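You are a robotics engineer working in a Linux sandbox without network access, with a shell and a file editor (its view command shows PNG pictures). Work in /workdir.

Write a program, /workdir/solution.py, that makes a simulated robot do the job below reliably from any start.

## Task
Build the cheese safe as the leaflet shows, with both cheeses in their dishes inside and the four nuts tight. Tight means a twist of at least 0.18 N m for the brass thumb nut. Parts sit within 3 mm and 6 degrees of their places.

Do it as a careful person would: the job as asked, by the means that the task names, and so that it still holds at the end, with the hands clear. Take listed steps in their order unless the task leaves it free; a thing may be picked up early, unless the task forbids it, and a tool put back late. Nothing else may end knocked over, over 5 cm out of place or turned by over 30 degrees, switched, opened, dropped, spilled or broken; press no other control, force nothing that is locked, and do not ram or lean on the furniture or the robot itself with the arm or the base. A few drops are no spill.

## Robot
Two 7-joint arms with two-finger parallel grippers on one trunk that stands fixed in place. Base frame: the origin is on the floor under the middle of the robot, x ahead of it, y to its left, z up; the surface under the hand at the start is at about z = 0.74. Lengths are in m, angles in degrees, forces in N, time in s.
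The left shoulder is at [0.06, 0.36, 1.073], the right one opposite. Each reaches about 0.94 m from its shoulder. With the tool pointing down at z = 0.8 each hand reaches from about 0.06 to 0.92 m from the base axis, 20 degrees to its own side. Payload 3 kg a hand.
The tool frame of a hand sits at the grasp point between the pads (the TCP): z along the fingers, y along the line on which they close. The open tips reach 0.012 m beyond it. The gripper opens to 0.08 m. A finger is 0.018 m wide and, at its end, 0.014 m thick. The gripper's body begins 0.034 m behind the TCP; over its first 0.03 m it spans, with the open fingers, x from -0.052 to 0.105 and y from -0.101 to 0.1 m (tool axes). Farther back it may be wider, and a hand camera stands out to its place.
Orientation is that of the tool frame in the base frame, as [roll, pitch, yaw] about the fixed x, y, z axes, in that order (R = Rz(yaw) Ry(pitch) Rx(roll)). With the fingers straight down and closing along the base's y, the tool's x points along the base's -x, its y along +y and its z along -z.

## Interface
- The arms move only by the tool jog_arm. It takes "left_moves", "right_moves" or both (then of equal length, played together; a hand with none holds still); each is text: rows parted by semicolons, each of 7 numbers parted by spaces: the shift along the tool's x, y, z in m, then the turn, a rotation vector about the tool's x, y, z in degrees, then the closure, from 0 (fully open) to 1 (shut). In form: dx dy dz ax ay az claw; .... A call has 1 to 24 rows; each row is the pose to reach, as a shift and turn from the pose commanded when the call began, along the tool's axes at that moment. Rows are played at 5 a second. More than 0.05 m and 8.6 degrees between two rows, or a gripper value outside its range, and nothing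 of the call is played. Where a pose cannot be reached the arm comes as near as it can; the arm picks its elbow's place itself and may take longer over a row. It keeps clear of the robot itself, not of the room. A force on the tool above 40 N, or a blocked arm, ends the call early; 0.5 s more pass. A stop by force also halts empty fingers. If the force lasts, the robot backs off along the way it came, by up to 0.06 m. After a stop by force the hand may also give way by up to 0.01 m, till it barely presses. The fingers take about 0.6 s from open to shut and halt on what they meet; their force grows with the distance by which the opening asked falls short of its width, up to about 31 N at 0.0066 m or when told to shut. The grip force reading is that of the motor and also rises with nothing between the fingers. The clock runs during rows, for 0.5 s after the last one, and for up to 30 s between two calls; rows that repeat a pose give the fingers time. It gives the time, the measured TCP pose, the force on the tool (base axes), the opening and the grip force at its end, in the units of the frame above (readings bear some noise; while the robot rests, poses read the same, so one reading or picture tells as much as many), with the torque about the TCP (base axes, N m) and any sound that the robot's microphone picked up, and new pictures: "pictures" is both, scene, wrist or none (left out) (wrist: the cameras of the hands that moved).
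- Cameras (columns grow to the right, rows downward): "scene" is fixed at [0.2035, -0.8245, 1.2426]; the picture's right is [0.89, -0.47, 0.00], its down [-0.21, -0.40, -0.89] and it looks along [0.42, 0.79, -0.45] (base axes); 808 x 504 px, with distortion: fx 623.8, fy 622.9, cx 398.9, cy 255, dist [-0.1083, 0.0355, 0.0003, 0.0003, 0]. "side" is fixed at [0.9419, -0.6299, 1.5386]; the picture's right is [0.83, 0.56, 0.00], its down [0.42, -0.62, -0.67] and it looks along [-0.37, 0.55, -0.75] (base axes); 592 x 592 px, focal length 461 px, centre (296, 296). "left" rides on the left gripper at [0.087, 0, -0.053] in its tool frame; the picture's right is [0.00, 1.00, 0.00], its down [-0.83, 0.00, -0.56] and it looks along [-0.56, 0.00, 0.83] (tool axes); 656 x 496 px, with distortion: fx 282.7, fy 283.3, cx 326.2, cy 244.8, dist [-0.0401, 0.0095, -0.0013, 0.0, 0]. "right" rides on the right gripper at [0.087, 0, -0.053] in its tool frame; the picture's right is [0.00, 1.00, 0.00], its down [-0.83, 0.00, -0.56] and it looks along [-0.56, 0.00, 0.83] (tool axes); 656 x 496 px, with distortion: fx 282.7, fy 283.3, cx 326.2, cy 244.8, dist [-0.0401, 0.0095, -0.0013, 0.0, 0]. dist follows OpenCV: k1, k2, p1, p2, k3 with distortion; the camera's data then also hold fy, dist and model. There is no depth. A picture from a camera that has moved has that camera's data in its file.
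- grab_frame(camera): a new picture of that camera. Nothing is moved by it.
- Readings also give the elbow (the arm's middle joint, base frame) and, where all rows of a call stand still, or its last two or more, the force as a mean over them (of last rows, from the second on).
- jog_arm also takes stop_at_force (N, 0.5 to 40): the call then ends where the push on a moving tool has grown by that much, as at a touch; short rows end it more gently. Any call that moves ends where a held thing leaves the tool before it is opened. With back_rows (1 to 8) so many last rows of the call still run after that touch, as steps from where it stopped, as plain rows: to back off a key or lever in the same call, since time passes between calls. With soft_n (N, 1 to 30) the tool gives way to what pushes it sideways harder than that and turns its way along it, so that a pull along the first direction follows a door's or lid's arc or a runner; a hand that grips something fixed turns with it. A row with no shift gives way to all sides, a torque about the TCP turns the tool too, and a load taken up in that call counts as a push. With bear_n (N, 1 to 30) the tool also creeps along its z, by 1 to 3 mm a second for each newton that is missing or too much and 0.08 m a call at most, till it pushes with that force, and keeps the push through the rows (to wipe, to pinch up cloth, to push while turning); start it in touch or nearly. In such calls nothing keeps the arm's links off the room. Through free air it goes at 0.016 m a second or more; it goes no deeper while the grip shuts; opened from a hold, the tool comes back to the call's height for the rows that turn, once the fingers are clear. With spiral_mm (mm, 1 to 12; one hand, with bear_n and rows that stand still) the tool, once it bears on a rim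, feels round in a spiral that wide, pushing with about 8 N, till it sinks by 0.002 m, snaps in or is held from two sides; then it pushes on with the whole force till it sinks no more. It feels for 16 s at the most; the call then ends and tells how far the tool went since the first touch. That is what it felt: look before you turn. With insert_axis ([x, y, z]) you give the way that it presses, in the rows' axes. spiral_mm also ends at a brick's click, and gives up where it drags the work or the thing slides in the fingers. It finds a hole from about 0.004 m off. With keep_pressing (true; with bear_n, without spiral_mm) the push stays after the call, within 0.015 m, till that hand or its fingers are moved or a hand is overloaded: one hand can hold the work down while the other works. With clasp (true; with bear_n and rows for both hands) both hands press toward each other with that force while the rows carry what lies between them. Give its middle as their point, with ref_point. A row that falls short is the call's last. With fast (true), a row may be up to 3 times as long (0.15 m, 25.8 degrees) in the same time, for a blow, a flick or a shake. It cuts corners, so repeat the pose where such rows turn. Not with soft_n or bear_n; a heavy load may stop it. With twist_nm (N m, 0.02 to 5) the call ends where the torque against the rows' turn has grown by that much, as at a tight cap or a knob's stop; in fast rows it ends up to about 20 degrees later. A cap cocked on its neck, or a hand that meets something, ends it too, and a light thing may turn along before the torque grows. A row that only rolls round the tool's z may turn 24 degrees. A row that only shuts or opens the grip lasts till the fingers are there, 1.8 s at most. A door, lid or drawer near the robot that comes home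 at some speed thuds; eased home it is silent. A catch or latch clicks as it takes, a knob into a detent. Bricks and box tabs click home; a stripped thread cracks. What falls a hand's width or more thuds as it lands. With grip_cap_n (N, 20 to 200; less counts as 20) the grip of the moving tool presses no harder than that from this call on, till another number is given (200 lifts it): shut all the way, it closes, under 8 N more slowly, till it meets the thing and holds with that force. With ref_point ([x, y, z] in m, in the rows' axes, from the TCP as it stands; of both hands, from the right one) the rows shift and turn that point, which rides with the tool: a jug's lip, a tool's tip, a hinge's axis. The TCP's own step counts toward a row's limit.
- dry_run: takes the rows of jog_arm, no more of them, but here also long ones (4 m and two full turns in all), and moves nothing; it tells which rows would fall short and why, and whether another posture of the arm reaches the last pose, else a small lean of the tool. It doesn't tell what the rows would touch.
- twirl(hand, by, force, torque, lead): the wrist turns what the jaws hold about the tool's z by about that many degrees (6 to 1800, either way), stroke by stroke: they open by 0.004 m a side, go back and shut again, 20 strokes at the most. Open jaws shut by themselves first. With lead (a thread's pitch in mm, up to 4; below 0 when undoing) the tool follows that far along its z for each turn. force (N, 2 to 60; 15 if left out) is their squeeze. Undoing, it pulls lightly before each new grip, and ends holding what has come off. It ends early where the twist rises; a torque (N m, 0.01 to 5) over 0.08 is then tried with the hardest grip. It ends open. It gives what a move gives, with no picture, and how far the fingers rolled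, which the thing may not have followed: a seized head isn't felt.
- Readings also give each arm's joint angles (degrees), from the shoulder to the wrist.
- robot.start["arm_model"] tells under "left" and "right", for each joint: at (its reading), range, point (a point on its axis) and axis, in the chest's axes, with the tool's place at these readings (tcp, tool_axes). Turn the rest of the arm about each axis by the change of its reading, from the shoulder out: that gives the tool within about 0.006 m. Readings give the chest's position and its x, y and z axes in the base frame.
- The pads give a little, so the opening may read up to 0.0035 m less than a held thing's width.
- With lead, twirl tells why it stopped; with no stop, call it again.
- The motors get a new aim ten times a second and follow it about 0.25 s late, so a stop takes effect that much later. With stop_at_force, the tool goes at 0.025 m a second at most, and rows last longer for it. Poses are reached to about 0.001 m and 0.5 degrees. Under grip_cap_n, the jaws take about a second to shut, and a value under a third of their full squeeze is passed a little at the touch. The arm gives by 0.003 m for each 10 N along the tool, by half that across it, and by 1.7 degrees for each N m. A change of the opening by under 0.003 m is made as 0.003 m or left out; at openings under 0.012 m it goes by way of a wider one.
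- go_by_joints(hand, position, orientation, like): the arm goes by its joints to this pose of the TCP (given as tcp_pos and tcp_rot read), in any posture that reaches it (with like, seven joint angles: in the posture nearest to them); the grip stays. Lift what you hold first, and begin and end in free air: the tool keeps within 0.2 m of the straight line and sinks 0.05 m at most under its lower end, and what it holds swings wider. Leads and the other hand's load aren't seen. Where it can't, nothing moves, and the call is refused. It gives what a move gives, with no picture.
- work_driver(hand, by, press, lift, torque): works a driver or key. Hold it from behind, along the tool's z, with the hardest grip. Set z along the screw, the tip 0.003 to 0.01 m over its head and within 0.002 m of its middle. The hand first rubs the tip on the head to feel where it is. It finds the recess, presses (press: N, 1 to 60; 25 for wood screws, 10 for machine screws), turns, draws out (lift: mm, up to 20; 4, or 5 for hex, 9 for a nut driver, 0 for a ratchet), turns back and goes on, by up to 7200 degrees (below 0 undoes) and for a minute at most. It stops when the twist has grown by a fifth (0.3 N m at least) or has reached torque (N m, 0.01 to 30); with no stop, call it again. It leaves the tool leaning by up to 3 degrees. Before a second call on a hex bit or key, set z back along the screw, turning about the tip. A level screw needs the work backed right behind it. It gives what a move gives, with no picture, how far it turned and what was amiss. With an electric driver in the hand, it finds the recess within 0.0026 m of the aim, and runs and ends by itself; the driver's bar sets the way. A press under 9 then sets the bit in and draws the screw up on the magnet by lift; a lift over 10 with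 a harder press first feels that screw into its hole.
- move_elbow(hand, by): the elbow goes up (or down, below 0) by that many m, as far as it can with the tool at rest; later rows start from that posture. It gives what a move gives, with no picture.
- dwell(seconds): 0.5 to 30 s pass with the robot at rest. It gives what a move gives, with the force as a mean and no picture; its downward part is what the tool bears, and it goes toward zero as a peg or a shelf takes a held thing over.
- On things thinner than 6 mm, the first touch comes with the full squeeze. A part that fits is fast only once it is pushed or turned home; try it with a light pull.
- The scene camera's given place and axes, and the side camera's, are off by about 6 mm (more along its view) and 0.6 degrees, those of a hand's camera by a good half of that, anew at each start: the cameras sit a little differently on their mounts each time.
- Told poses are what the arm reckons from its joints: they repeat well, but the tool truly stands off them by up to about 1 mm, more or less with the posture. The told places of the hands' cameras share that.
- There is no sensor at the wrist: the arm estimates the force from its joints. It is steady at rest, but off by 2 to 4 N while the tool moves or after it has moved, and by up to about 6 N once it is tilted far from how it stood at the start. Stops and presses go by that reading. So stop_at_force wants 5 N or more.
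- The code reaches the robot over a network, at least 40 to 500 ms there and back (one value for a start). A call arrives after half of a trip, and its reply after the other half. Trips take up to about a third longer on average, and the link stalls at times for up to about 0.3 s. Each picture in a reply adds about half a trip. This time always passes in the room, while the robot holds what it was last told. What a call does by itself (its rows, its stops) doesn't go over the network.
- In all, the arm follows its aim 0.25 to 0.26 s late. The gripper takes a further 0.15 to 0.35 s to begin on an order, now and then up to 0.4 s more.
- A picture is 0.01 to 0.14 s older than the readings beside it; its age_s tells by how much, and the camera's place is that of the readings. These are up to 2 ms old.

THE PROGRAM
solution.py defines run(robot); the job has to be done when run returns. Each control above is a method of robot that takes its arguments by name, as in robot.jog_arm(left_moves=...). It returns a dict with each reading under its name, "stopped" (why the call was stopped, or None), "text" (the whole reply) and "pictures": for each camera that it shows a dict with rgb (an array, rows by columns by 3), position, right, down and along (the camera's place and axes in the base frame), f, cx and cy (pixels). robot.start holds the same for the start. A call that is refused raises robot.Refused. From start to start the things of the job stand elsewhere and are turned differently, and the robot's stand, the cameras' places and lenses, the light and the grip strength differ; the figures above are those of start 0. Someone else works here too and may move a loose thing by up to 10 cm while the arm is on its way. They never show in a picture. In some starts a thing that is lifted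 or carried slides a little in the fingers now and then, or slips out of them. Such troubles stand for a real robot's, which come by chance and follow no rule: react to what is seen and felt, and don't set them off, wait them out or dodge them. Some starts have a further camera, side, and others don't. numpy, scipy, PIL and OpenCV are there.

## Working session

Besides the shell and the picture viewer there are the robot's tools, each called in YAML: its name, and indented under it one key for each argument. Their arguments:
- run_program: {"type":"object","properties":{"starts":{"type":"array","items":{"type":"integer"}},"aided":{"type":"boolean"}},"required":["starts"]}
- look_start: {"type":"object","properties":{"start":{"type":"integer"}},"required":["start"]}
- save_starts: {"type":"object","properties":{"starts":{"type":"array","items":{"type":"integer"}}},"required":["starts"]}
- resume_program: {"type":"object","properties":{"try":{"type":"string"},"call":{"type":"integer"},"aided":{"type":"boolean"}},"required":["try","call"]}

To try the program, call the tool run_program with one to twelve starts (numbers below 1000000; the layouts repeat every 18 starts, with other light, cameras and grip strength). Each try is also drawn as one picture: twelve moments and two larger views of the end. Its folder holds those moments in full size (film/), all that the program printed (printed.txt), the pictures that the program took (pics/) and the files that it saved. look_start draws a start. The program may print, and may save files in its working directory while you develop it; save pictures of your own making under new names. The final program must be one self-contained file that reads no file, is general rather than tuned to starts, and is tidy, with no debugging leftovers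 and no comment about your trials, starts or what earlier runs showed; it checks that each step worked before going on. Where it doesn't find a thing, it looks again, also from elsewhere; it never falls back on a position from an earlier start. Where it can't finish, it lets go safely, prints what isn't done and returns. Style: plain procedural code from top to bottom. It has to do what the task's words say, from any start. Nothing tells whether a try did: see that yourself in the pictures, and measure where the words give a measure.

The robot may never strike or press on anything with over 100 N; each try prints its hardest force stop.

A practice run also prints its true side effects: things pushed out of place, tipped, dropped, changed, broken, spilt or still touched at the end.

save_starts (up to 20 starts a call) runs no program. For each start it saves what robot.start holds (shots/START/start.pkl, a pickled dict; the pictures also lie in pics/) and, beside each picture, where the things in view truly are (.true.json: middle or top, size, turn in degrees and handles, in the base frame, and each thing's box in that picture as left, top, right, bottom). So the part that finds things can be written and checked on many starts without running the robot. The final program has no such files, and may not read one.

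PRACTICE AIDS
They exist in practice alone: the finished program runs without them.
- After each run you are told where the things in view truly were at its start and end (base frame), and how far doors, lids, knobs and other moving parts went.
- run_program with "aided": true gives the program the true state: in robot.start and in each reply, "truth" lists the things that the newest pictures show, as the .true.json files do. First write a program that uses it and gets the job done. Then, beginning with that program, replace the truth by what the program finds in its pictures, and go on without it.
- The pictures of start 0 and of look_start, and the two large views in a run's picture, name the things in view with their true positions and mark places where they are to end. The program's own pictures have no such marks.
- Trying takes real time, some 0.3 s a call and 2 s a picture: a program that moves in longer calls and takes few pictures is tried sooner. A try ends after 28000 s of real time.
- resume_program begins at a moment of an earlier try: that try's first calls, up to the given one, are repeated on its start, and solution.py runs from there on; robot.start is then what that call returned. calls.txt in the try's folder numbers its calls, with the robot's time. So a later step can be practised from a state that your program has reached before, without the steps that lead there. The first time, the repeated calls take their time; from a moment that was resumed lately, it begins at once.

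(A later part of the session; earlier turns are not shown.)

run_program:
  starts: [609,610,611,612,613,614,615,616,617,618,619,620]

```text
start 609: the program ran to its end; ended at 1498 s after 414 calls; force stops 1, the hardest at 46 N; side effects: none; picture: runs/037_start609/film.png
truly, at the start (base frame, m): cheese safe base middle [0.495, -0.011, 0.813], turned -104.0 degrees; corner post middle [0.569, 0.338, 0.802], turned -115.0 degrees; corner post middle [0.544, 0.285, 0.802], turned -115.0 degrees; corner post middle [0.52, 0.233, 0.802], turned -25.0 degrees; corner post middle [0.496, 0.18, 0.802], turned 65.0 degrees; gauze panel middle [0.692, 0.254, 0.798], turned -114.0 degrees; gauze panel middle [0.735, 0.234, 0.798], turned -114.0 degrees; gauze panel middle [0.779, 0.215, 0.798], turned -114.0 degrees; back board middle [0.823, 0.195, 0.798], turned -114.0 degrees; small cured cheese middle [0.699, 0.003, 0.759], turned 141.0 degrees; small cured cheese middle [0.433, -0.258, 0.759], turned -30.0 degrees; cheese safe roof middle [0.744, -0.303, 0.758], turned -88.0 degrees; brass thumb nut middle [0.617, -0.504, 0.748], turned -130.0 degrees; brass thumb nut middle [0.824, -0.443, 0.748], turned 29.0 degrees; brass thumb nut middle [0.861, 0.053, 0.748], turned 176.0 degrees; brass thumb nut middle [0.7, -0.071, 0.748], turned -165.0 degrees
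truly, at the end (base frame, m): cheese safe base middle [0.482, 0.005, 0.813], turned -100.0 degrees; corner post middle [0.549, -0.09, 0.812], turned 80.0 degrees; corner post middle [0.416, 0.101, 0.812], turned -99.0 degrees; corner post middle [0.387, -0.061, 0.812], turned -11.0 degrees; corner post middle [0.577, 0.072, 0.812], turned 170.0 degrees; gauze panel middle [0.468, -0.076, 0.814], turned -10.0 degrees; gauze panel middle [0.563, -0.01, 0.814], turned -100.0 degrees; gauze panel middle [0.497, 0.086, 0.814], turned -10.0 degrees; back board middle [0.402, 0.02, 0.814], turned -100.0 degrees; small cured cheese middle [0.488, 0.036, 0.783], turned -153.0 degrees; small cured cheese middle [0.476, -0.027, 0.783], turned 5.0 degrees; cheese safe roof middle [0.482, 0.005, 0.88], turned -100.0 degrees; brass thumb nut middle [0.548, -0.09, 0.88], turned -112.0 degrees; brass thumb nut middle [0.577, 0.071, 0.88], turned 31.0 degrees; brass thumb nut middle [0.416, 0.1, 0.88], turned -115.0 degrees; brass thumb nut middle [0.387, -0.061, 0.88], turned -148.0 degrees
The cheese safe is built.
[26] ease nut lean 0 None
[26] set_aside nut FAILED
[236]   insert nut False [-0.4 -0.   7.3] [-0.5 -1.   1.4]
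[310] ['the left forearm leant on something, up to 17 N']
[311] ['the left forearm leant on something, up to 24 N']
[312] ['the left forearm leant on something, up to 8 N']
END t=1498 calls 414 views 78 cpu 60

start 610: the program ran to its end; ended at 1776 s after 396 calls; force stops 0; side effects: none; picture: runs/037_start610/film.png
truly, at the start (base frame, m): cheese safe base middle [0.44, -0.086, 0.813], turned 4.0 degrees; corner post middle [0.481, 0.314, 0.802], turned -122.0 degrees; corner post middle [0.451, 0.265, 0.802], turned -122.0 degrees; corner post middle [0.42, 0.215, 0.802], turned -32.0 degrees; corner post middle [0.389, 0.166, 0.802], turned 58.0 degrees; gauze panel middle [0.629, 0.103, 0.798], turned -61.0 degrees; gauze panel middle [0.671, 0.126, 0.798], turned -61.0 degrees; gauze panel middle [0.714, 0.149, 0.798], turned -61.0 degrees; back board middle [0.756, 0.172, 0.798], turned -61.0 degrees; small cured cheese middle [0.441, -0.513, 0.759], turned -139.0 degrees; small cured cheese middle [0.487, -0.404, 0.759], turned -53.0 degrees; cheese safe roof middle [0.714, -0.316, 0.758], turned -88.0 degrees; brass thumb nut middle [0.535, -0.25, 0.748], turned -60.0 degrees; brass thumb nut middle [0.621, -0.483, 0.748], turned 91.0 degrees; brass thumb nut middle [0.583, -0.097, 0.748], turned -93.0 degrees; brass thumb nut middle [0.805, -0.047, 0.748], turned 102.0 degrees
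truly, at the end (base frame, m): cheese safe base middle [0.434, -0.094, 0.813], turned -4.0 degrees; corner post middle [0.347, -0.172, 0.812], turned -4.0 degrees; corner post middle [0.521, -0.018, 0.812], turned 176.0 degrees; corner post middle [0.358, -0.008, 0.812], turned -94.0 degrees; corner post middle [0.511, -0.182, 0.812], turned 87.0 degrees; gauze panel middle [0.428, -0.177, 0.814], turned 176.0 degrees; gauze panel middle [0.352, -0.09, 0.814], turned -94.0 degrees; gauze panel middle [0.515, -0.099, 0.814], turned -94.0 degrees; back board middle [0.439, -0.013, 0.814], turned 177.0 degrees; small cured cheese middle [0.466, -0.094, 0.783], turned -91.0 degrees; small cured cheese middle [0.402, -0.091, 0.783], turned -101.0 degrees; cheese safe roof middle [0.433, -0.095, 0.88], turned 176.0 degrees; brass thumb nut middle [0.511, -0.181, 0.88], turned -106.0 degrees; brass thumb nut middle [0.357, -0.007, 0.88], turned 123.0 degrees; brass thumb nut middle [0.521, -0.018, 0.88], turned -59.0 degrees; brass thumb nut middle [0.347, -0.171, 0.88], turned 128.0 degrees
The cheese safe is built.
[27] ease nut lean 0 -> 0 cost 3.6
[46] find_again cheese [ 440.1 -512.7  778. ]
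[53]   -> True [ 487.6 -561.5  759.4] lean 1 []
[96]   insert post False [0.6 0.9 3.2] [-0.4  0.9  0.5]
END t=1776 calls 396 views 78 cpu 88

start 611: the program ran to its end; ended at 1964 s after 538 calls; force stops 1, the hardest at 46 N; side effects: none; picture: runs/037_start611/film.png
truly, at the start (base frame, m): cheese safe base middle [0.665, -0.078, 0.813], turned -88.0 degrees; corner post middle [0.567, 0.288, 0.802], turned -95.0 degrees; corner post middle [0.562, 0.23, 0.802], turned -95.0 degrees; corner post middle [0.557, 0.172, 0.802], turned -5.0 degrees; corner post middle [0.551, 0.114, 0.802], turned 85.0 degrees; gauze panel middle [0.699, 0.247, 0.798], turned -113.0 degrees; gauze panel middle [0.743, 0.229, 0.798], turned -113.0 degrees; gauze panel middle [0.787, 0.21, 0.798], turned -113.0 degrees; back board middle [0.832, 0.192, 0.798], turned -113.0 degrees; small cured cheese middle [0.495, -0.155, 0.759], turned 133.0 degrees; small cured cheese middle [0.665, -0.532, 0.759], turned -129.0 degrees; cheese safe roof middle [0.719, -0.331, 0.758], turned -96.0 degrees; brass thumb nut middle [0.444, -0.4, 0.748], turned 66.0 degrees; brass thumb nut middle [0.536, -0.609, 0.748], turned -48.0 degrees; brass thumb nut middle [0.468, -0.245, 0.748], turned -9.0 degrees; brass thumb nut middle [0.812, 0.049, 0.748], turned -37.0 degrees
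truly, at the end (base frame, m): cheese safe base middle [0.567, -0.041, 0.813], turned -91.0 degrees; corner post middle [0.647, -0.124, 0.812], turned 89.0 degrees; corner post middle [0.483, -0.121, 0.812], turned -1.0 degrees; corner post middle [0.485, 0.043, 0.812], turned -90.0 degrees; corner post middle [0.65, 0.04, 0.812], turned 179.0 degrees; gauze panel middle [0.566, -0.122, 0.814], turned 179.0 degrees; gauze panel middle [0.568, 0.041, 0.814], turned -1.0 degrees; gauze panel middle [0.485, -0.038, 0.814], turned -91.0 degrees; back board middle [0.648, -0.042, 0.814], turned -91.0 degrees; small cured cheese middle [0.568, -0.007, 0.783], turned -170.0 degrees; small cured cheese middle [0.567, -0.071, 0.783], turned -159.0 degrees; cheese safe roof middle [0.567, -0.041, 0.88], turned -91.0 degrees; brass thumb nut middle [0.483, -0.121, 0.88], turned 81.0 degrees; brass thumb nut middle [0.65, 0.04, 0.88], turned -15.0 degrees; brass thumb nut middle [0.647, -0.124, 0.88], turned -15.0 degrees; brass thumb nut middle [0.486, 0.043, 0.88], turned -29.0 degrees
Not done: tightening 1 of the nuts
[26] ease cheese lean 0 -> 0 cost 2.0
[36] SLIP cheese 4.3s [array([ 464. , -144.5, 1020.6])]
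[39] find_again cheese [ 463.9 -144.5 1034.6]
[50]   -> True [ 493.2 -155.3  758.9] lean 1 []
[50] ease cheese lean 1 -> 0 cost 2.1
[58] SLIP cheese 2.7s [array([ 493.7, -156.1,  814.2])]
END t=1964 calls 538 views 104 cpu 138

start 612: the program ran to its end; ended at 1570 s after 399 calls; force stops 0; side effects: none; picture: runs/037_start612/film.png
truly, at the start (base frame, m): cheese safe base middle [0.648, 0.02, 0.813], turned -86.0 degrees; corner post middle [0.528, 0.373, 0.802], turned -98.0 degrees; corner post middle [0.52, 0.316, 0.802], turned -98.0 degrees; corner post middle [0.512, 0.258, 0.802], turned -8.0 degrees; corner post middle [0.503, 0.201, 0.802], turned 82.0 degrees; gauze panel middle [0.747, 0.24, 0.798], turned -79.0 degrees; gauze panel middle [0.794, 0.249, 0.798], turned -79.0 degrees; gauze panel middle [0.841, 0.258, 0.798], turned -79.0 degrees; back board middle [0.888, 0.267, 0.798], turned -79.0 degrees; small cured cheese middle [0.576, -0.201, 0.759], turned 151.0 degrees; small cured cheese middle [0.618, -0.286, 0.759], turned 86.0 degrees; cheese safe roof middle [0.795, -0.26, 0.758], turned -90.0 degrees; brass thumb nut middle [0.454, -0.313, 0.748], turned 54.0 degrees; brass thumb nut middle [0.645, -0.432, 0.748], turned -113.0 degrees; brass thumb nut middle [0.846, -0.058, 0.748], turned 8.0 degrees; brass thumb nut middle [0.848, 0.02, 0.748], turned 100.0 degrees
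truly, at the end (base frame, m): cheese safe base middle [0.508, 0.0, 0.813], turned -86.0 degrees; corner post middle [0.596, -0.076, 0.812], turned 96.0 degrees; corner post middle [0.432, -0.088, 0.812], turned 4.0 degrees; corner post middle [0.42, 0.075, 0.812], turned -86.0 degrees; corner post middle [0.583, 0.088, 0.812], turned -176.0 degrees; gauze panel middle [0.514, -0.082, 0.814], turned -176.0 degrees; gauze panel middle [0.501, 0.081, 0.814], turned 5.0 degrees; gauze panel middle [0.426, -0.006, 0.814], turned -86.0 degrees; back board middle [0.589, 0.005, 0.814], turned -86.0 degrees; small cured cheese middle [0.504, 0.032, 0.783], turned -175.0 degrees; small cured cheese middle [0.51, -0.032, 0.783], turned 15.0 degrees; cheese safe roof middle [0.508, -0.001, 0.88], turned -86.0 degrees; brass thumb nut middle [0.596, -0.076, 0.88], turned 69.0 degrees; brass thumb nut middle [0.432, -0.088, 0.88], turned -92.0 degrees; brass thumb nut middle [0.42, 0.075, 0.88], turned 43.0 degrees; brass thumb nut middle [0.583, 0.088, 0.88], turned 38.0 degrees
The cheese safe is built.
[37] ease nut lean 0 -> 0 cost 6.0
[52] ease nut lean 0 -> 0 cost 7.8
[56] find_again nut [847.1  20.1 756. ]
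[62]   -> True [825.6 117.3 745. ] lean 8 []
[62] ease nut lean 8 None
[62] set_aside nut FAILED
END t=1570 calls 399 views 82 cpu 67

start 613: the program ran to its end; ended at 1811 s after 509 calls; force stops 0; side effects: none; picture: runs/037_start613/film.png
truly, at the start (base frame, m): cheese safe base middle [0.688, 0.061, 0.813], turned 9.0 degrees; corner post middle [0.779, -0.302, 0.802], turned 94.0 degrees; corner post middle [0.775, -0.244, 0.802], turned 94.0 degrees; corner post middle [0.772, -0.186, 0.802], turned -176.0 degrees; corner post middle [0.768, -0.128, 0.802], turned -86.0 degrees; gauze panel middle [0.612, -0.215, 0.798], turned 85.0 degrees; gauze panel middle [0.564, -0.211, 0.798], turned 85.0 degrees; gauze panel middle [0.516, -0.207, 0.798], turned 85.0 degrees; back board middle [0.469, -0.203, 0.798], turned 85.0 degrees; small cured cheese middle [0.846, 0.24, 0.759], turned 5.0 degrees; small cured cheese middle [0.752, 0.396, 0.759], turned -49.0 degrees; cheese safe roof middle [0.576, 0.326, 0.758], turned -88.0 degrees; brass thumb nut middle [0.746, 0.243, 0.748], turned -163.0 degrees; brass thumb nut middle [0.694, 0.488, 0.748], turned -6.0 degrees; brass thumb nut middle [0.511, 0.089, 0.748], turned -43.0 degrees; brass thumb nut middle [0.388, -0.206, 0.748], turned -127.0 degrees
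truly, at the end (base frame, m): cheese safe base middle [0.583, 0.025, 0.813], turned 8.0 degrees; corner post middle [0.676, -0.045, 0.812], turned 98.0 degrees; corner post middle [0.513, -0.068, 0.812], turned 7.0 degrees; corner post middle [0.654, 0.117, 0.812], turned -173.0 degrees; corner post middle [0.49, 0.095, 0.812], turned -82.0 degrees; gauze panel middle [0.502, 0.014, 0.814], turned 98.0 degrees; gauze panel middle [0.664, 0.037, 0.814], turned 98.0 degrees; gauze panel middle [0.571, 0.106, 0.814], turned 8.0 degrees; back board middle [0.593, -0.056, 0.814], turned 8.0 degrees; small cured cheese middle [0.551, 0.022, 0.783], turned -107.0 degrees; small cured cheese middle [0.615, 0.03, 0.783], turned -66.0 degrees; cheese safe roof middle [0.584, 0.024, 0.88], turned 8.0 degrees; brass thumb nut middle [0.513, -0.068, 0.88], turned 139.0 degrees; brass thumb nut middle [0.491, 0.094, 0.88], turned -93.0 degrees; brass thumb nut middle [0.653, 0.117, 0.88], turned -49.0 degrees; brass thumb nut middle [0.676, -0.045, 0.88], turned -38.0 degrees
Not done: tightening 2 of the nuts
[40] ease nut lean 0 -> 0 cost 3.9
[71] ease nut lean 0 -> 0 cost 6.0
[92] find_again cheese [752.1 394.4 778. ]
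[99]   -> True [742.  340.5 758.2] lean 2 []
[102] find_again cheese [742.4 341.1 777.2]
[109]   -> True [742.4 340.7 759. ] lean 0 []
END t=1811 calls 509 views 104 cpu 158

start 614: the program ran to its end; ended at 1582 s after 399 calls; force stops 0; side effects: none; picture: runs/037_start614/film.png
truly, at the start (base frame, m): cheese safe base middle [0.615, 0.044, 0.813], turned 102.0 degrees; corner post middle [0.369, 0.293, 0.802], turned -64.0 degrees; corner post middle [0.394, 0.241, 0.802], turned -64.0 degrees; corner post middle [0.42, 0.189, 0.802], turned 26.0 degrees; corner post middle [0.445, 0.136, 0.802], turned 116.0 degrees; gauze panel middle [0.596, 0.336, 0.798], turned -92.0 degrees; gauze panel middle [0.644, 0.335, 0.798], turned -92.0 degrees; gauze panel middle [0.692, 0.333, 0.798], turned -92.0 degrees; back board middle [0.74, 0.332, 0.798], turned -92.0 degrees; small cured cheese middle [0.417, -0.386, 0.759], turned -117.0 degrees; small cured cheese middle [0.475, -0.266, 0.759], turned 64.0 degrees; cheese safe roof middle [0.675, -0.364, 0.758], turned -21.0 degrees; brass thumb nut middle [0.497, -0.175, 0.748], turned 18.0 degrees; brass thumb nut middle [0.659, -0.198, 0.748], turned 68.0 degrees; brass thumb nut middle [0.731, -0.155, 0.748], turned 32.0 degrees; brass thumb nut middle [0.669, -0.141, 0.748], turned 165.0 degrees
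truly, at the end (base frame, m): cheese safe base middle [0.61, 0.045, 0.813], turned 104.0 degrees; corner post middle [0.67, 0.144, 0.812], turned -164.0 degrees; corner post middle [0.511, 0.105, 0.812], turned -76.0 degrees; corner post middle [0.55, -0.055, 0.812], turned 13.0 degrees; corner post middle [0.71, -0.016, 0.812], turned 106.0 degrees; gauze panel middle [0.63, -0.035, 0.814], turned -166.0 degrees; gauze panel middle [0.591, 0.124, 0.814], turned 14.0 degrees; gauze panel middle [0.69, 0.065, 0.814], turned -76.0 degrees; back board middle [0.532, 0.025, 0.814], turned -76.0 degrees; small cured cheese middle [0.602, 0.076, 0.783], turned -144.0 degrees; small cured cheese middle [0.617, 0.013, 0.783], turned 18.0 degrees; cheese safe roof middle [0.61, 0.044, 0.88], turned 104.0 degrees; brass thumb nut middle [0.511, 0.105, 0.88], turned 4.0 degrees; brass thumb nut middle [0.71, -0.015, 0.88], turned 79.0 degrees; brass thumb nut middle [0.671, 0.144, 0.88], turned 45.0 degrees; brass thumb nut middle [0.55, -0.055, 0.88], turned 108.0 degrees
The cheese safe is built.
[46] find_again cheese [ 416.6 -385.7  778. ]
[53]   -> True [ 359.9 -378.6  758. ] lean 1 []
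[203]   insert panel False [ 4.3 -0.3 93.1] [-1.4 -0.2 -3.6]
[225] SLIP roof 1.8s [array([ 675.6, -362.4,  796.8])]
[228] grasp failed roof
[228] find_again roof [ 675.4 -363.   749.8]
END t=1582 calls 399 views 82 cpu 90

start 615: the program ran to its end; ended at 1686 s after 431 calls; force stops 0; side effects: none; picture: runs/037_start615/film.png
truly, at the start (base frame, m): cheese safe base middle [0.688, -0.065, 0.813], turned -168.0 degrees; corner post middle [0.564, 0.272, 0.802], turned -95.0 degrees; corner post middle [0.559, 0.215, 0.802], turned -95.0 degrees; corner post middle [0.554, 0.157, 0.802], turned -5.0 degrees; corner post middle [0.549, 0.099, 0.802], turned 85.0 degrees; gauze panel middle [0.703, 0.226, 0.798], turned -94.0 degrees; gauze panel middle [0.751, 0.222, 0.798], turned -94.0 degrees; gauze panel middle [0.799, 0.219, 0.798], turned -94.0 degrees; back board middle [0.846, 0.215, 0.798], turned -94.0 degrees; small cured cheese middle [0.496, -0.018, 0.759], turned 61.0 degrees; small cured cheese middle [0.512, -0.327, 0.759], turned 125.0 degrees; cheese safe roof middle [0.756, -0.432, 0.758], turned -94.0 degrees; brass thumb nut middle [0.591, -0.245, 0.748], turned -172.0 degrees; brass thumb nut middle [0.704, -0.225, 0.748], turned 160.0 degrees; brass thumb nut middle [0.805, -0.24, 0.748], turned -141.0 degrees; brass thumb nut middle [0.858, 0.016, 0.748], turned -91.0 degrees
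truly, at the end (base frame, m): cheese safe base middle [0.502, -0.066, 0.813], turned -170.0 degrees; corner post middle [0.598, -0.133, 0.812], turned 101.0 degrees; corner post middle [0.436, -0.162, 0.812], turned 10.0 degrees; corner post middle [0.407, 0.0, 0.812], turned -80.0 degrees; corner post middle [0.568, 0.029, 0.812], turned -170.0 degrees; gauze panel middle [0.516, -0.147, 0.814], turned -170.0 degrees; gauze panel middle [0.421, -0.08, 0.814], turned -80.0 degrees; gauze panel middle [0.582, -0.052, 0.814], turned -80.0 degrees; back board middle [0.487, 0.014, 0.814], turned -170.0 degrees; small cured cheese middle [0.47, -0.07, 0.783], turned 11.0 degrees; small cured cheese middle [0.534, -0.059, 0.783], turned 166.0 degrees; cheese safe roof middle [0.502, -0.066, 0.88], turned -170.0 degrees; brass thumb nut middle [0.407, 0.0, 0.88], turned 163.0 degrees; brass thumb nut middle [0.598, -0.132, 0.88], turned 150.0 degrees; brass thumb nut middle [0.436, -0.161, 0.88], turned -125.0 degrees; brass thumb nut middle [0.568, 0.03, 0.88], turned 0.0 degrees
The cheese safe is built.
[26] ease cheese lean 0 -> 0 cost 2.3
[51] ease nut lean 0 -> 0 cost 9.1
[337] tighten nut FAILED
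[342] find_again nut [ 805. -240.  756.]
[349]   -> True [ 817.2 -147.3  747.5] lean 1 []
END t=1686 calls 431 views 83 cpu 65

start 616: the program ran to its end; ended at 1635 s after 439 calls; force stops 0; side effects: none; picture: runs/037_start616/film.png
truly, at the start (base frame, m): cheese safe base middle [0.743, 0.067, 0.813], turned -4.0 degrees; corner post middle [0.537, 0.359, 0.802], turned -76.0 degrees; corner post middle [0.551, 0.303, 0.802], turned -76.0 degrees; corner post middle [0.565, 0.246, 0.802], turned 14.0 degrees; corner post middle [0.579, 0.19, 0.802], turned 104.0 degrees; gauze panel middle [0.686, 0.313, 0.798], turned -92.0 degrees; gauze panel middle [0.734, 0.311, 0.798], turned -92.0 degrees; gauze panel middle [0.782, 0.31, 0.798], turned -92.0 degrees; back board middle [0.83, 0.308, 0.798], turned -92.0 degrees; small cured cheese middle [0.624, -0.17, 0.759], turned -178.0 degrees; small cured cheese middle [0.524, -0.373, 0.759], turned 129.0 degrees; cheese safe roof middle [0.894, -0.409, 0.758], turned 91.0 degrees; brass thumb nut middle [0.466, -0.103, 0.748], turned -179.0 degrees; brass thumb nut middle [0.706, -0.158, 0.748], turned 22.0 degrees; brass thumb nut middle [0.816, -0.222, 0.748], turned 15.0 degrees; brass thumb nut middle [0.581, 0.039, 0.748], turned -139.0 degrees
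truly, at the end (base frame, m): cheese safe base middle [0.621, -0.011, 0.813], turned -3.0 degrees; corner post middle [0.7, -0.098, 0.812], turned 88.0 degrees; corner post middle [0.544, 0.075, 0.812], turned -93.0 degrees; corner post middle [0.535, -0.09, 0.812], turned -3.0 degrees; corner post middle [0.708, 0.066, 0.812], turned 178.0 degrees; gauze panel middle [0.617, -0.094, 0.814], turned -3.0 degrees; gauze panel middle [0.704, -0.016, 0.814], turned -93.0 degrees; gauze panel middle [0.54, -0.007, 0.814], turned -93.0 degrees; back board middle [0.626, 0.071, 0.814], turned -3.0 degrees; small cured cheese middle [0.654, -0.013, 0.783], turned 164.0 degrees; small cured cheese middle [0.589, -0.01, 0.783], turned 83.0 degrees; cheese safe roof middle [0.621, -0.012, 0.88], turned 177.0 degrees; brass thumb nut middle [0.543, 0.075, 0.88], turned -146.0 degrees; brass thumb nut middle [0.699, -0.097, 0.88], turned -45.0 degrees; brass thumb nut middle [0.707, 0.067, 0.88], turned 11.0 degrees; brass thumb nut middle [0.535, -0.089, 0.88], turned -103.0 degrees
The cheese safe is built.
[26] ease nut lean 0 -> 0 cost 4.0
[55] ease nut lean 0 -> 0 cost 5.4
[75] ease nut lean 0 -> 0 cost 4.3
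[111] find_again cheese [ 523.3 -373.3  778. ]
[118]   -> True [ 591.3 -345.3  758.8] lean 0 []
[288]   insert roof False [ 0.6  0.3 24. ] [ 0.3 -0.7 -0.2]
END t=1635 calls 439 views 84 cpu 95

start 617: the program ran to its end; ended at 1409 s after 381 calls; force stops 0; side effects: none; picture: runs/037_start617/film.png
truly, at the start (base frame, m): cheese safe base middle [0.693, 0.042, 0.813], turned -13.0 degrees; corner post middle [0.411, 0.375, 0.802], turned -87.0 degrees; corner post middle [0.413, 0.317, 0.802], turned -87.0 degrees; corner post middle [0.416, 0.259, 0.802], turned 3.0 degrees; corner post middle [0.419, 0.201, 0.802], turned 93.0 degrees; gauze panel middle [0.651, 0.31, 0.798], turned -101.0 degrees; gauze panel middle [0.698, 0.301, 0.798], turned -101.0 degrees; gauze panel middle [0.745, 0.291, 0.798], turned -101.0 degrees; back board middle [0.792, 0.282, 0.798], turned -101.0 degrees; small cured cheese middle [0.397, -0.084, 0.759], turned -46.0 degrees; small cured cheese middle [0.61, -0.171, 0.759], turned 95.0 degrees; cheese safe roof middle [0.719, -0.373, 0.758], turned 145.0 degrees; brass thumb nut middle [0.522, -0.099, 0.748], turned 34.0 degrees; brass thumb nut middle [0.341, -0.369, 0.748], turned -80.0 degrees; brass thumb nut middle [0.731, -0.113, 0.748], turned -61.0 degrees; brass thumb nut middle [0.53, 0.187, 0.748], turned -129.0 degrees
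truly, at the end (base frame, m): cheese safe base middle [0.555, 0.061, 0.813], turned -12.0 degrees; corner post middle [0.618, -0.037, 0.812], turned 77.0 degrees; corner post middle [0.493, 0.159, 0.812], turned -102.0 degrees; corner post middle [0.458, -0.002, 0.812], turned -12.0 degrees; corner post middle [0.653, 0.124, 0.812], turned 168.0 degrees; gauze panel middle [0.538, -0.019, 0.814], turned -12.0 degrees; gauze panel middle [0.636, 0.044, 0.814], turned -102.0 degrees; gauze panel middle [0.476, 0.078, 0.814], turned -102.0 degrees; back board middle [0.573, 0.141, 0.814], turned -12.0 degrees; small cured cheese middle [0.587, 0.055, 0.783], turned -43.0 degrees; small cured cheese middle [0.525, 0.068, 0.783], turned -157.0 degrees; cheese safe roof middle [0.556, 0.061, 0.88], turned -12.0 degrees; brass thumb nut middle [0.493, 0.158, 0.88], turned 5.0 degrees; brass thumb nut middle [0.458, -0.002, 0.88], turned -50.0 degrees; brass thumb nut middle [0.653, 0.123, 0.88], turned -119.0 degrees; brass thumb nut middle [0.618, -0.037, 0.88], turned -113.0 degrees
The cheese safe is built.
[26] ease nut lean 0 -> 0 cost 5.1
[352] tighten nut FAILED
END t=1409 calls 381 views 74 cpu 57

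start 618: the program ran to its end; ended at 1365 s after 381 calls; force stops 0; side effects: none; picture: runs/037_start618/film.png
truly, at the start (base frame, m): cheese safe base middle [0.723, 0.225, 0.813], turned -89.0 degrees; corner post middle [0.619, 0.593, 0.802], turned -95.0 degrees; corner post middle [0.614, 0.535, 0.802], turned -95.0 degrees; corner post middle [0.609, 0.477, 0.802], turned -5.0 degrees; corner post middle [0.604, 0.419, 0.802], turned 85.0 degrees; gauze panel middle [0.709, 0.492, 0.798], turned -101.0 degrees; gauze panel middle [0.756, 0.483, 0.798], turned -101.0 degrees; gauze panel middle [0.803, 0.473, 0.798], turned -101.0 degrees; back board middle [0.85, 0.464, 0.798], turned -101.0 degrees; small cured cheese middle [0.492, -0.275, 0.759], turned 16.0 degrees; small cured cheese middle [0.576, 0.067, 0.759], turned -141.0 degrees; cheese safe roof middle [0.76, -0.203, 0.758], turned -85.0 degrees; brass thumb nut middle [0.655, -0.39, 0.748], turned -24.0 degrees; brass thumb nut middle [0.615, -0.217, 0.748], turned -55.0 degrees; brass thumb nut middle [0.78, 0.089, 0.748], turned 140.0 degrees; brass thumb nut middle [0.752, 0.036, 0.748], turned -96.0 degrees
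truly, at the end (base frame, m): cheese safe base middle [0.723, 0.224, 0.813], turned -89.0 degrees; corner post middle [0.807, 0.143, 0.812], turned 90.0 degrees; corner post middle [0.64, 0.304, 0.812], turned -90.0 degrees; corner post middle [0.643, 0.14, 0.812], turned 1.0 degrees; corner post middle [0.805, 0.307, 0.812], turned -179.0 degrees; gauze panel middle [0.725, 0.142, 0.814], turned 1.0 degrees; gauze panel middle [0.723, 0.305, 0.814], turned 1.0 degrees; gauze panel middle [0.806, 0.225, 0.814], turned -89.0 degrees; back board middle [0.642, 0.223, 0.814], turned -89.0 degrees; small cured cheese middle [0.723, 0.257, 0.783], turned 35.0 degrees; small cured cheese middle [0.723, 0.191, 0.783], turned -66.0 degrees; cheese safe roof middle [0.723, 0.225, 0.88], turned -89.0 degrees; brass thumb nut middle [0.643, 0.141, 0.88], turned -15.0 degrees; brass thumb nut middle [0.807, 0.143, 0.88], turned -100.0 degrees; brass thumb nut middle [0.81, 0.112, 0.748], turned -157.0 degrees; brass thumb nut middle [0.804, 0.307, 0.88], turned -169.0 degrees
Not done: thumb nuts, tightening 4 of the nuts
[27] ease cheese lean 0 -> 0 cost 1.5
[44] ease nut lean 0 -> 0 cost 6.0
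[52] SLIP nut 2.4s [array([780.4,  88.7, 790.3])]
[55] grasp failed nut
[55] find_again nut [780.3  88.8 756. ]
[62]   -> True [775.7  86.7 746.6] lean 1 []
END t=1364 calls 381 views 79 cpu 274

start 619: the program ran to its end; ended at 1410 s after 376 calls; force stops 0; side effects: none; picture: runs/037_start619/film.png
truly, at the start (base frame, m): cheese safe base middle [0.564, 0.104, 0.813], turned 172.0 degrees; corner post middle [0.432, 0.473, 0.802], turned -75.0 degrees; corner post middle [0.447, 0.417, 0.802], turned -75.0 degrees; corner post middle [0.462, 0.361, 0.802], turned 15.0 degrees; corner post middle [0.476, 0.305, 0.802], turned 105.0 degrees; gauze panel middle [0.598, 0.355, 0.798], turned -88.0 degrees; gauze panel middle [0.645, 0.357, 0.798], turned -88.0 degrees; gauze panel middle [0.693, 0.359, 0.798], turned -88.0 degrees; back board middle [0.741, 0.361, 0.798], turned -88.0 degrees; small cured cheese middle [0.624, -0.383, 0.759], turned -29.0 degrees; small cured cheese middle [0.37, -0.183, 0.759], turned -86.0 degrees; cheese safe roof middle [0.67, -0.197, 0.758], turned -81.0 degrees; brass thumb nut middle [0.451, -0.365, 0.748], turned -176.0 degrees; brass thumb nut middle [0.407, -0.265, 0.748], turned -87.0 degrees; brass thumb nut middle [0.475, -0.072, 0.748], turned 129.0 degrees; brass thumb nut middle [0.864, 0.289, 0.748], turned -99.0 degrees
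truly, at the end (base frame, m): cheese safe base middle [0.506, 0.104, 0.813], turned 172.0 degrees; corner post middle [0.599, 0.173, 0.812], turned 172.0 degrees; corner post middle [0.436, 0.196, 0.812], turned -96.0 degrees; corner post middle [0.414, 0.034, 0.812], turned -8.0 degrees; corner post middle [0.576, 0.011, 0.812], turned 82.0 degrees; gauze panel middle [0.495, 0.022, 0.814], turned -8.0 degrees; gauze panel middle [0.587, 0.092, 0.814], turned -98.0 degrees; gauze panel middle [0.426, 0.114, 0.814], turned -98.0 degrees; back board middle [0.518, 0.185, 0.814], turned -8.0 degrees; small cured cheese middle [0.538, 0.099, 0.783], turned -7.0 degrees; small cured cheese middle [0.473, 0.108, 0.783], turned 11.0 degrees; cheese safe roof middle [0.507, 0.103, 0.88], turned -8.0 degrees; brass thumb nut middle [0.576, 0.011, 0.88], turned 168.0 degrees; brass thumb nut middle [0.413, 0.034, 0.88], turned -52.0 degrees; brass thumb nut middle [0.599, 0.173, 0.88], turned 103.0 degrees; brass thumb nut middle [0.437, 0.196, 0.88], turned 171.0 degrees
The cheese safe is built.
[235] find_again nut [ 449.3 -367.5  756. ]
[242]   -> True [ 400.3 -311.5  747.8] lean 1 []
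[301]   insert nut False [-0.1  0.4  7.3] [-1.3  1.7  0.4]
END t=1410 calls 376 views 77 cpu 89

start 620: the program ran to its end; ended at 1480 s after 388 calls; force stops 0; side effects: none; picture: runs/037_start620/film.png
truly, at the start (base frame, m): cheese safe base middle [0.411, 0.037, 0.813], turned 110.0 degrees; corner post middle [0.442, 0.409, 0.802], turned -90.0 degrees; corner post middle [0.442, 0.351, 0.802], turned -90.0 degrees; corner post middle [0.441, 0.293, 0.802], turned 0.0 degrees; corner post middle [0.441, 0.235, 0.802], turned 90.0 degrees; gauze panel middle [0.633, 0.308, 0.798], turned -118.0 degrees; gauze panel middle [0.676, 0.286, 0.798], turned -118.0 degrees; gauze panel middle [0.718, 0.264, 0.798], turned -118.0 degrees; back board middle [0.761, 0.242, 0.798], turned -118.0 degrees; small cured cheese middle [0.684, 0.071, 0.759], turned -109.0 degrees; small cured cheese middle [0.467, -0.361, 0.759], turned 70.0 degrees; cheese safe roof middle [0.659, -0.282, 0.758], turned -100.0 degrees; brass thumb nut middle [0.64, -0.449, 0.748], turned 22.0 degrees; brass thumb nut middle [0.358, -0.157, 0.748], turned -41.0 degrees; brass thumb nut middle [0.728, -0.126, 0.748], turned -31.0 degrees; brass thumb nut middle [0.635, -0.027, 0.748], turned -93.0 degrees
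truly, at the end (base frame, m): cheese safe base middle [0.404, 0.041, 0.813], turned 111.0 degrees; corner post middle [0.298, 0.088, 0.812], turned -69.0 degrees; corner post middle [0.452, 0.146, 0.812], turned -159.0 degrees; corner post middle [0.356, -0.065, 0.812], turned 22.0 degrees; corner post middle [0.51, -0.007, 0.812], turned 111.0 degrees; gauze panel middle [0.374, 0.116, 0.814], turned -159.0 degrees; gauze panel middle [0.433, -0.035, 0.814], turned -159.0 degrees; gauze panel middle [0.328, 0.011, 0.814], turned -69.0 degrees; back board middle [0.48, 0.07, 0.814], turned -69.0 degrees; small cured cheese middle [0.416, 0.01, 0.783], turned 166.0 degrees; small cured cheese middle [0.392, 0.07, 0.783], turned 136.0 degrees; cheese safe roof middle [0.404, 0.04, 0.88], turned -69.0 degrees; brass thumb nut middle [0.356, -0.065, 0.88], turned 58.0 degrees; brass thumb nut middle [0.298, 0.088, 0.88], turned -84.0 degrees; brass thumb nut middle [0.51, -0.007, 0.88], turned -17.0 degrees; brass thumb nut middle [0.452, 0.146, 0.88], turned -146.0 degrees
The cheese safe is built.
[107] SLIP post 1.4s [array([441.5, 350.9, 876.3])]
[110] grasp failed post
[110] find_again post [441.6 350.4 852. ]
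[117]   -> True [441.6 350.4 802. ] lean 0 []
[303]   insert nut False [0.1 0.5 3.1] [-1.9  0.5  2.7]
[310] jog_arm STOPPED stopped in row 2 (left hand): it sank and bears again, or is held from two sides; the commanded pose is now the measured one
END t=1480 calls 388 views 76 cpu 55
```

```bash
cd /workdir; for s in 609 611 613 618; do echo == $s; cut -c1-190 runs/037_start$s/events.txt | head -44; done
```

```text
== 609
[26] ease nut lean 0 None
[26] set_aside nut FAILED
[236]   insert nut False [-0.4 -0.   7.3] [-0.5 -1.   1.4]
[310] ['the left forearm leant on something, up to 17 N']
[311] ['the left forearm leant on something, up to 24 N']
[312] ['the left forearm leant on something, up to 8 N']
[317]   insert nut False [ 0.5  0.1 17.4] [-2.6  0.   1.6]
[324] jog_arm STOPPED stopped in row 2 (left hand): it sank and bears again, or is held from two sides; the commanded pose is now the measured one
[326] jog_arm STOPPED stopped in row 2 (left hand): it sank and bears again, or is held from two sides; the commanded pose is now the measured one
[328] jog_arm STOPPED stopped in row 2 (left hand): it sank and bears again, or is held from two sides; the commanded pose is now the measured one
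[328]   insert nut False [-4.1 -3.1  9.3] [-0.7 -1.9  2. ]
[335] jog_arm STOPPED stopped in row 2 (left hand): it sank and bears again, or is held from two sides; the commanded pose is now the measured one
[337] jog_arm STOPPED stopped in row 2 (left hand): the force on the tool passed its limit at 46 N (the readings are from after the stop); the commanded pose is now the mea
[338]   insert nut False [-12.   -0.7  10.3] [-16.    4.8  13.4]
[347] find_again nut [861.5  52.4 766.8]
[359]   -> True [855.6  53.3 748.1] lean 3 []
== 611
[26] ease cheese lean 0 -> 0 cost 2.0
[36] SLIP cheese 4.3s [array([ 464. , -144.5, 1020.6])]
[39] find_again cheese [ 463.9 -144.5 1034.6]
[50]   -> True [ 493.2 -155.3  758.9] lean 1 []
[50] ease cheese lean 1 -> 0 cost 2.1
[58] SLIP cheese 2.7s [array([ 493.7, -156.1,  814.2])]
[61] grasp failed cheese
[61] find_again cheese [ 493.5 -155.5  777.9]
[68]   -> True [ 495.6 -152.1  758.3] lean 2 []
[68] ease cheese lean 2 -> 0 cost 2.8
[95] ease nut lean 0 -> 0 cost 6.7
[189] SLIP post 1.2s [array([561.7, 229.9, 877. ])]
[192] grasp failed post
[192] find_again post [561.9 229.7 852. ]
[199]   -> True [561.3 230.2 801.5] lean 0 []
[225] SLIP post 4.2s [array([ 571.9,  219.7, 1020.5])]
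[228] find_again post [ 572.   219.7 1025.4]
[235]   -> True [569.5 241.9 800.8] lean 0 []
[242] SLIP post 1.4s [array([570.7, 241.4, 875.7])]
[245] grasp failed post
[245] find_again post [571.  240.8 850.8]
[252]   -> True [570.3 242.9 801.3] lean 0 []
[506] twirl STOPPED the arm has no room for the strokes
[510] tighten nut FAILED
[515] tighten nut FAILED
[520] tighten nut FAILED
[525] tighten nut FAILED
[530] tighten nut FAILED
[535] tighten nut FAILED
[537] go_by_joints STOPPED stopped (right hand): the force on the tool passed its limit at 46 N (the readings are from after the stop); the commanded pose is now the measured on
== 613
[40] ease nut lean 0 -> 0 cost 3.9
[71] ease nut lean 0 -> 0 cost 6.0
[92] find_again cheese [752.1 394.4 778. ]
[99]   -> True [742.  340.5 758.2] lean 2 []
[102] find_again cheese [742.4 341.1 777.2]
[109]   -> True [742.4 340.7 759. ] lean 0 []
[253] SLIP panel 1.3s [array([ 563.2, -212.2,  867.1])]
[256] grasp failed panel
[256] find_again panel [ 563.3 -211.9  845. ]
[263]   -> True [ 563.5 -211.7  796.9] lean 1 []
[364] tighten nut FAILED
[452] twirl STOPPED the arm has no room for the strokes
[456] tighten nut FAILED
[461] tighten nut FAILED
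[466] tighten nut FAILED
[471] tighten nut FAILED
[476] tighten nut FAILED
[481] tighten nut FAILED
[486] tighten nut FAILED
[491] tighten nut FAILED
[496] tighten nut FAILED
[501] tighten nut FAILED
[506] tighten nut FAILED
== 618
[27] ease cheese lean 0 -> 0 cost 1.5
[44] ease nut lean 0 -> 0 cost 6.0
[52] SLIP nut 2.4s [array([780.4,  88.7, 790.3])]
[55] grasp failed nut
[55] find_again nut [780.3  88.8 756. ]
[62]   -> True [775.7  86.7 746.6] lean 1 []
[62] ease nut lean 1 -> 0 cost 5.8
[73] SLIP nut 3.9s [array([762.8,  92. , 980.7])]
[76] find_again nut [762.9  91.8 979.7]
[83]   -> True [810.6 113.2 749. ] lean 16 []
[83] ease nut lean 16 None
[83] set_aside nut FAILED
[83] ease nut lean 16 None
[83] set_aside nut FAILED
[83] ease nut lean 16 None
[83] set_aside nut FAILED
[83] ease nut lean 16 None
[83] set_aside nut FAILED
[83] ease nut lean 16 None
[83] set_aside nut FAILED
[98] ease cheese lean 0 -> 0 cost 2.8
[101] find_again cheese [ 492.3 -274.3  778. ]
[108]   -> True [ 500.3 -222.   757.9] lean 0 []
[150] SLIP post 1.4s [array([608.3, 477.4, 877. ])]
[153] grasp failed post
[153] find_again post [608.8 477.3 852. ]
[160]   -> True [609.  477.8 801.3] lean 0 []
[300] ease nut lean 16 None
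[300] drag nut None
[300] fit_part nut FAILED
[380] ease nut lean 16 None
[380] drag nut None
[380] fit_part nut FAILED
```

```bash
cd /workdir && sed -n '/^50[0-9] /p;/^51[0-3] /p;/^53[5-9] /p' runs/037_start611/track.txt | cut -c1-175; sed -n '/^\[499\]/,/^\[516\]/p' runs/037_start611/log.txt | cut -c1-220; echo; sed -n '/^44[5-9] /p;/^45[0-9] /p' runs/037_start613/track.txt | cut -c1-175; sed -n '/^\[35[5-9]\]/,/^\[364\]/p' runs/037_start613/log.txt | cut -c1-200
```

```text
500 move r t=1821.8 p [484.6  40.2 915.6] rot [180.    0.2 -96.8] w 44.7 F [ 2.6 -0.4  0.5] elbow [ 180 -233 1349] q [ 50  18  -7 120   3  42 -42]
501 move r t=1823.7 p [ 561.8  -64.2 1010.5] rot [180.    0.3 -96.8] w 79.8 F [ 2.4 -1.8  4.1] elbow [ 170 -285 1371] q [ 41  10 -11 116   2  55 -54]
503 move r t=1825.8 p [648.   40.2 906. ] rot [ 179.9    0.  -100.9] w 44.7 F [1.2 0.5 3.5] elbow [ 265 -195 1266] q [ 42  39 -10  86   7  55 -49]
504 lower r t=1827.2 p [648.8  39.3 885.6] rot [ 179.9    0.  -101. ] w 44.7 F [2.1 1.7 2.8] elbow [ 270 -192 1259] q [ 41  41  -9  87   8  53 -49]
505 g r t=1892.1 p [650.5  39.4 888.5] rot [179.7   0.7  63.1] w 41.8 F [ 1.5 -0.7  4.6] elbow [ 184  -62 1121] q [ 82  79 -82  81  77  84 120]
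506 g r t=1927.4 p [650.4  39.3 888.4] rot [179.8   0.6  62.7] w 25.8 F [ 2.5 -0.8  5.1] elbow [ 183  -61 1116] q [ 82  80 -83  81  79  85 120]
507 set_fingers r t=1929.2 p [650.4  39.2 888.4] rot [179.9   0.6  62.7] w 44.7 F [ 1.7 -0.8  5.1] elbow [ 183  -60 1115] q [ 82  80 -83  81  79  85 120]
508 move r t=1930.1 p [650.4  39.2 888.4] rot [179.9   0.6  62.7] w 44.7 F [ 1.8 -0.8  5.1] elbow [ 183  -60 1115] q [ 82  80 -83  81  79  85 120]
509 move r t=1931.4 p [650.4  39.2 888.4] rot [179.9   0.6  62.7] w 79.8 F [ 1.8 -0.7  5.1] elbow [ 183  -60 1115] q [ 82  80 -83  81  79  85 120]
511 move r t=1933.0 p [650.4  39.2 888.4] rot [179.9   0.6  62.7] w 44.7 F [ 1.8 -0.9  5. ] elbow [ 183  -60 1115] q [ 82  80 -83  81  79  85 120]
512 set_fingers r t=1934.2 p [650.4  39.2 888.4] rot [179.9   0.6  62.7] w 44.7 F [ 1.8 -0.8  5. ] elbow [ 183  -60 1115] q [ 82  80 -83  81  79  85 120]
513 move r t=1935.1 p [650.4  39.2 888.4] rot [179.9   0.6  62.7] w 44.7 F [ 1.8 -0.8  5. ] elbow [ 183  -60 1115] q [ 82  80 -83  81  79  85 120]
536 move r t=1957.6 p [650.4  39.2 888.4] rot [179.9   0.6  62.7] w 79.8 F [ 1.8 -0.6  5.2] elbow [ 183  -60 1115] q [ 82  80 -83  81  79  85 120]
537 go_over r t=1959.6 p [655.8  35.5 879.8] rot [-174.1   -0.3   78.8] w 80.0 F [ 0.8 -0.2  4.2] elbow [ 213  -80 1140] q [ 76  74 -74  76  72  84 105]
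538 move r t=1964.0 p [ 419.7 -440.6 1107.7] rot [-180.     0.5 -179.9] w 79.8 F [ 1.8 -1.3  3. ] elbow [  21 -171 1336] q [ 118   46 -139  144   30   76  -39]

445 set_fingers l t=1635.5 p [491.8  90.2 886.7] rot [-180.    -0.1   23.1] w 44.8 F [ 0.8 -1.3  0.1] elbow [ 202  324 1365] q [  -5   13   36  135  -14   34 -115]
446 move l t=1636.7 p [491.1  90.1 916.3] rot [-180.    -0.1   23.1] w 44.8 F [-0.4 -1.1 -3.5] elbow [ 178  322 1375] q [  -7    9   38  135   -9   38 -118]
447 move l t=1638.6 p [ 602.7   29.6 1010.4] rot [-179.9   -0.1   23.1] w 79.8 F [-1.  -1.9 -2.4] elbow [ 241  315 1341] q [  -1   22   36  103  -15   60 -116]
449 move l t=1642.0 p [491.2  90.7 906.3] rot [-179.9    0.1  102.5] w 44.8 F [ 0.6 -0.4 -1.8] elbow [ 180  314 1373] q [  3   9  28 136  -7  36 -40]
450 lower l t=1643.5 p [491.4  90.2 886.1] rot [-179.9    0.1  103. ] w 44.8 F [ 0.2 -1.5 -0.2] elbow [ 195  313 1366] q [  4  12  27 136 -10  34 -38]
451 g l t=1705.7 p [491.   95.2 888.9] rot [-180.    -0.4 -109. ] w 40.3 F [-3.  -2.1 -0.8] elbow [ 323  543 1139] q [ -50   78   89  130  -81   81 -210]
452 g l t=1732.7 p [490.9  95.1 888.8] rot [-179.8   -0.3 -109.5] w 25.2 F [-3.1 -1.2  0.1] elbow [ 324  544 1129] q [ -50   80   90  130  -82   83 -210]
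453 set_fingers l t=1734.5 p [490.8  95.  888.8] rot [-179.8   -0.2 -109.4] w 45.1 F [-2.5 -2.2 -0.7] elbow [ 324  544 1129] q [ -50   80   90  130  -82   83 -210]
454 move l t=1736.6 p [490.9  95.5 918.6] rot [-179.8   -0.2 -109. ] w 45.1 F [-1.2 -1.8 -2.5] elbow [ 332  538 1039] q [ -48   99  100  129  -91  103 -209]
455 move l t=1738.6 p [511.2  72.2 965.4] rot [-179.7   -0.2 -109. ] w 80.1 F [-4.2 -1.1 -2.8] elbow [ 352  504 1048] q [ -40   99  106  122  -89  108 -209]
457 move l t=1740.4 p [510.2  71.4 965.5] rot [-179.8   -0.2 -109. ] w 45.1 F [-3.7 -0.3 -3.1] elbow [ 352  504 1048] q [ -40   99  106  122  -89  108 -209]
458 set_fingers l t=1741.6 p [510.2  71.4 965.5] rot [-179.8   -0.2 -109. ] w 45.1 F [-3.6 -0.6 -3.1] elbow [ 352  504 1048] q [ -40   99  106  122  -89  108 -209]
459 move l t=1742.7 p [510.2  71.5 995.2] rot [-179.8   -0.2 -109. ] w 45.1 F [-1.6 -0.6 -1.6] elbow [ 353  505 1082] q [ -40   93  108  120  -84  106 -209]
[356]    fit find_safe/roof_outline share 0.79 d [ 0.3  0.8 -2.1] rot [ 0.   0.  -0.1] at [588.4  22.3 869.9]
[356]    fit find_safe/tips_outline share 0.82 d [-0.1 -0.3  0. ] rot [ 0.  0. -0.] at [588.7  22.  737.9]
[356]    fit sits/nut_outline share 0.71 d [-0.3 -0.  -0.5] rot [ 0.  0. -0.] at [683.1 -44.9 892.3]
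[356] CHECKPOINT tighten nut t=957
[359] twirl ['fingers rolled: 1070.0', 'strokes: 7']
[360] twirl ['fingers rolled: 795.0', 'strokes: 7']
[364]    fit find_safe/roof_outline share 0.87 d [-0.2  0.4 -1.9] rot [0.  0.  0.4] at [589.1  20.6 870.1]
```

```bash
cd /workdir && grep -n "twirl" runs/037_start611/log.txt | tail -12 | cut -c1-250; grep -n "twirl" runs/037_start613/log.txt | cut -c1-200 | tail -32; grep -h " g [lr] " runs/037_start61[0-3]/track.txt | awk '{print $1,$3,$4}' | head -0;  grep -h "twirl \[" runs/037_start6*/log.txt | sed 's/.*rolled: //; s/.0., .strokes: /,/; s/..$//' | tr '\n' ' '
```

```text
275:[470] twirl ['fingers rolled: 207.0', 'strokes: 5']
280:[477] twirl stop: the twist at the wrist rose to the torque asked for {'fingers rolled': 206.0}
281:[477] twirl ['fingers rolled: 206.0', 'strokes: 5']
286:[484] twirl stop: the twist at the wrist rose to the torque asked for {'fingers rolled': 334.0}
287:[484] twirl ['fingers rolled: 334.0', 'strokes: 7']
292:[491] twirl stop: the twist at the wrist rose to the torque asked for {'fingers rolled': 182.0}
293:[491] twirl ['fingers rolled: 182.0', 'strokes: 5']
298:[498] twirl stop: the twist at the wrist rose to the torque asked for {'fingers rolled': 2.0}
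299:[498] twirl ['fingers rolled: 2.0', 'strokes: 2']
304:[505] twirl ['fingers rolled: 354.0', 'strokes: 11']
305:[506] EVENT twirl STOPPED the arm has no room for the strokes
306:[506] twirl ['fingers rolled: 2.0', 'strokes: 5']
169:[334] twirl ['fingers rolled: 1070.0', 'strokes: 7']
170:[335] twirl ['fingers rolled: 900.0', 'strokes: 6']
171:[336] twirl stop: the twist at the wrist rose to the torque asked for {'fingers rolled': 223.0}
172:[336] twirl ['fingers rolled: 223.0', 'strokes: 4']
188:[359] twirl ['fingers rolled: 1070.0', 'strokes: 7']
189:[360] twirl ['fingers rolled: 795.0', 'strokes: 7']
206:[383] twirl ['fingers rolled: 1080.0', 'strokes: 7']
207:[384] twirl ['fingers rolled: 900.0', 'strokes: 6']
208:[385] twirl stop: the twist at the wrist rose to the torque asked for {'fingers rolled': 222.0}
209:[385] twirl ['fingers rolled: 222.0', 'strokes: 4']
225:[407] twirl ['fingers rolled: 1080.0', 'strokes: 7']
226:[408] twirl ['fingers rolled: 890.0', 'strokes: 6']
227:[409] twirl stop: the twist at the wrist rose to the torque asked for {'fingers rolled': 194.0}
228:[409] twirl ['fingers rolled: 194.0', 'strokes: 4']
233:[416] twirl stop: the twist at the wrist rose to the torque asked for {'fingers rolled': 1.0}
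234:[416] twirl ['fingers rolled: 1.0', 'strokes: 2']
239:[423] twirl stop: the twist at the wrist rose to the torque asked for {'fingers rolled': 280.0}
240:[423] twirl ['fingers rolled: 280.0', 'strokes: 4']
245:[430] twirl stop: the twist at the wrist rose to the torque asked for {'fingers rolled': 64.0}
246:[430] twirl ['fingers rolled: 64.0', 'strokes: 3']
251:[437] twirl stop: the twist at the wrist rose to the torque asked for {'fingers rolled': 21.0}
252:[437] twirl ['fingers rolled: 21.0', 'strokes: 2']
257:[444] twirl stop: the twist at the wrist rose to the torque asked for {'fingers rolled': 139.0}
258:[444] twirl ['fingers rolled: 139.0', 'strokes: 3']
263:[451] twirl ['fingers rolled: 541.0', 'strokes: 7']
264:[452] EVENT twirl STOPPED the arm has no room for the strokes
265:[452] twirl ['fingers rolled: 2.0', 'strokes: 5']
1050,7 900,6 223,4 1040,7 900,6 248,4 1070,7 900,6 223,4 1040,7 900,6 274,4 1,2 22,2 2,2 11,2 1040,7 900,6 249,4 1050,7 900,6 223,4 1040,7 900,6 249,4 1090,7 900,6 223,4 2,2 22,2 39,2 230,5 610,7 532,8 251,7 1050,7 890,6 249,4 1070,7 900,6 249,4 1050,7 930,6 223,4 1060,7 900,6 223,4 11,2 210,5 207,5 206,5 334,7 182,5 2,2 354,11 2,5 1080,7 900,6 184,4 1040,7 900,6 239,4 1050,7 900,6 239,4 1080,7 900,6 223,4 1,2 12,2 39,2 0,2 1070,7 900,6 223,4 1070,7 795,7 1080,7 900,6 222,4 1080,7 890,6 194,4 1,2 280,4 64,3 21,2 139,3 541,7 2,5 1080,7 900,6 223,4 1060,7 890,6 234,4 1050,7 900,6 234,4 1070,7 900,6 223,4 45,2 36,2 37,2 11,2 216,4 1,2 1080,7 900,6 184,4 1050,7 890,6 255,4 1080,7 900,6 1040,7 900,6 249,4 45,2 38,2 1,2 213,4 11,2 48,2 45,2 144,4 1050,7 900,6 239,4 1070,7 900,6 223,4 1050,7 900,6 249,4 1040,7 940,6 230,4 1,2 23,2 30,2 2,2 1040,7 900,6 249,4 1070,7 900,6 223,4 1050,7 900,6 249,4 1040,7 900,6 260,4 39,2 2,2 22,2 1,2 1050,7 910,6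 242,4 1060,7 890,6 230,4 1060,7 900,6 223,4 1070,7 900,6 223,4 1040,7 900,6 248,4 1050,7 930,6 222,4 1040,7 900,6 274,4 0,2 30,2 36,2 2,2 1040,7 900,6 249,4 1040,7 900,6 249,4 1040,7 910,6 256,4 1050,7 900,6 231,4 2,2 43,2 145,5 11,2 1,2 
```

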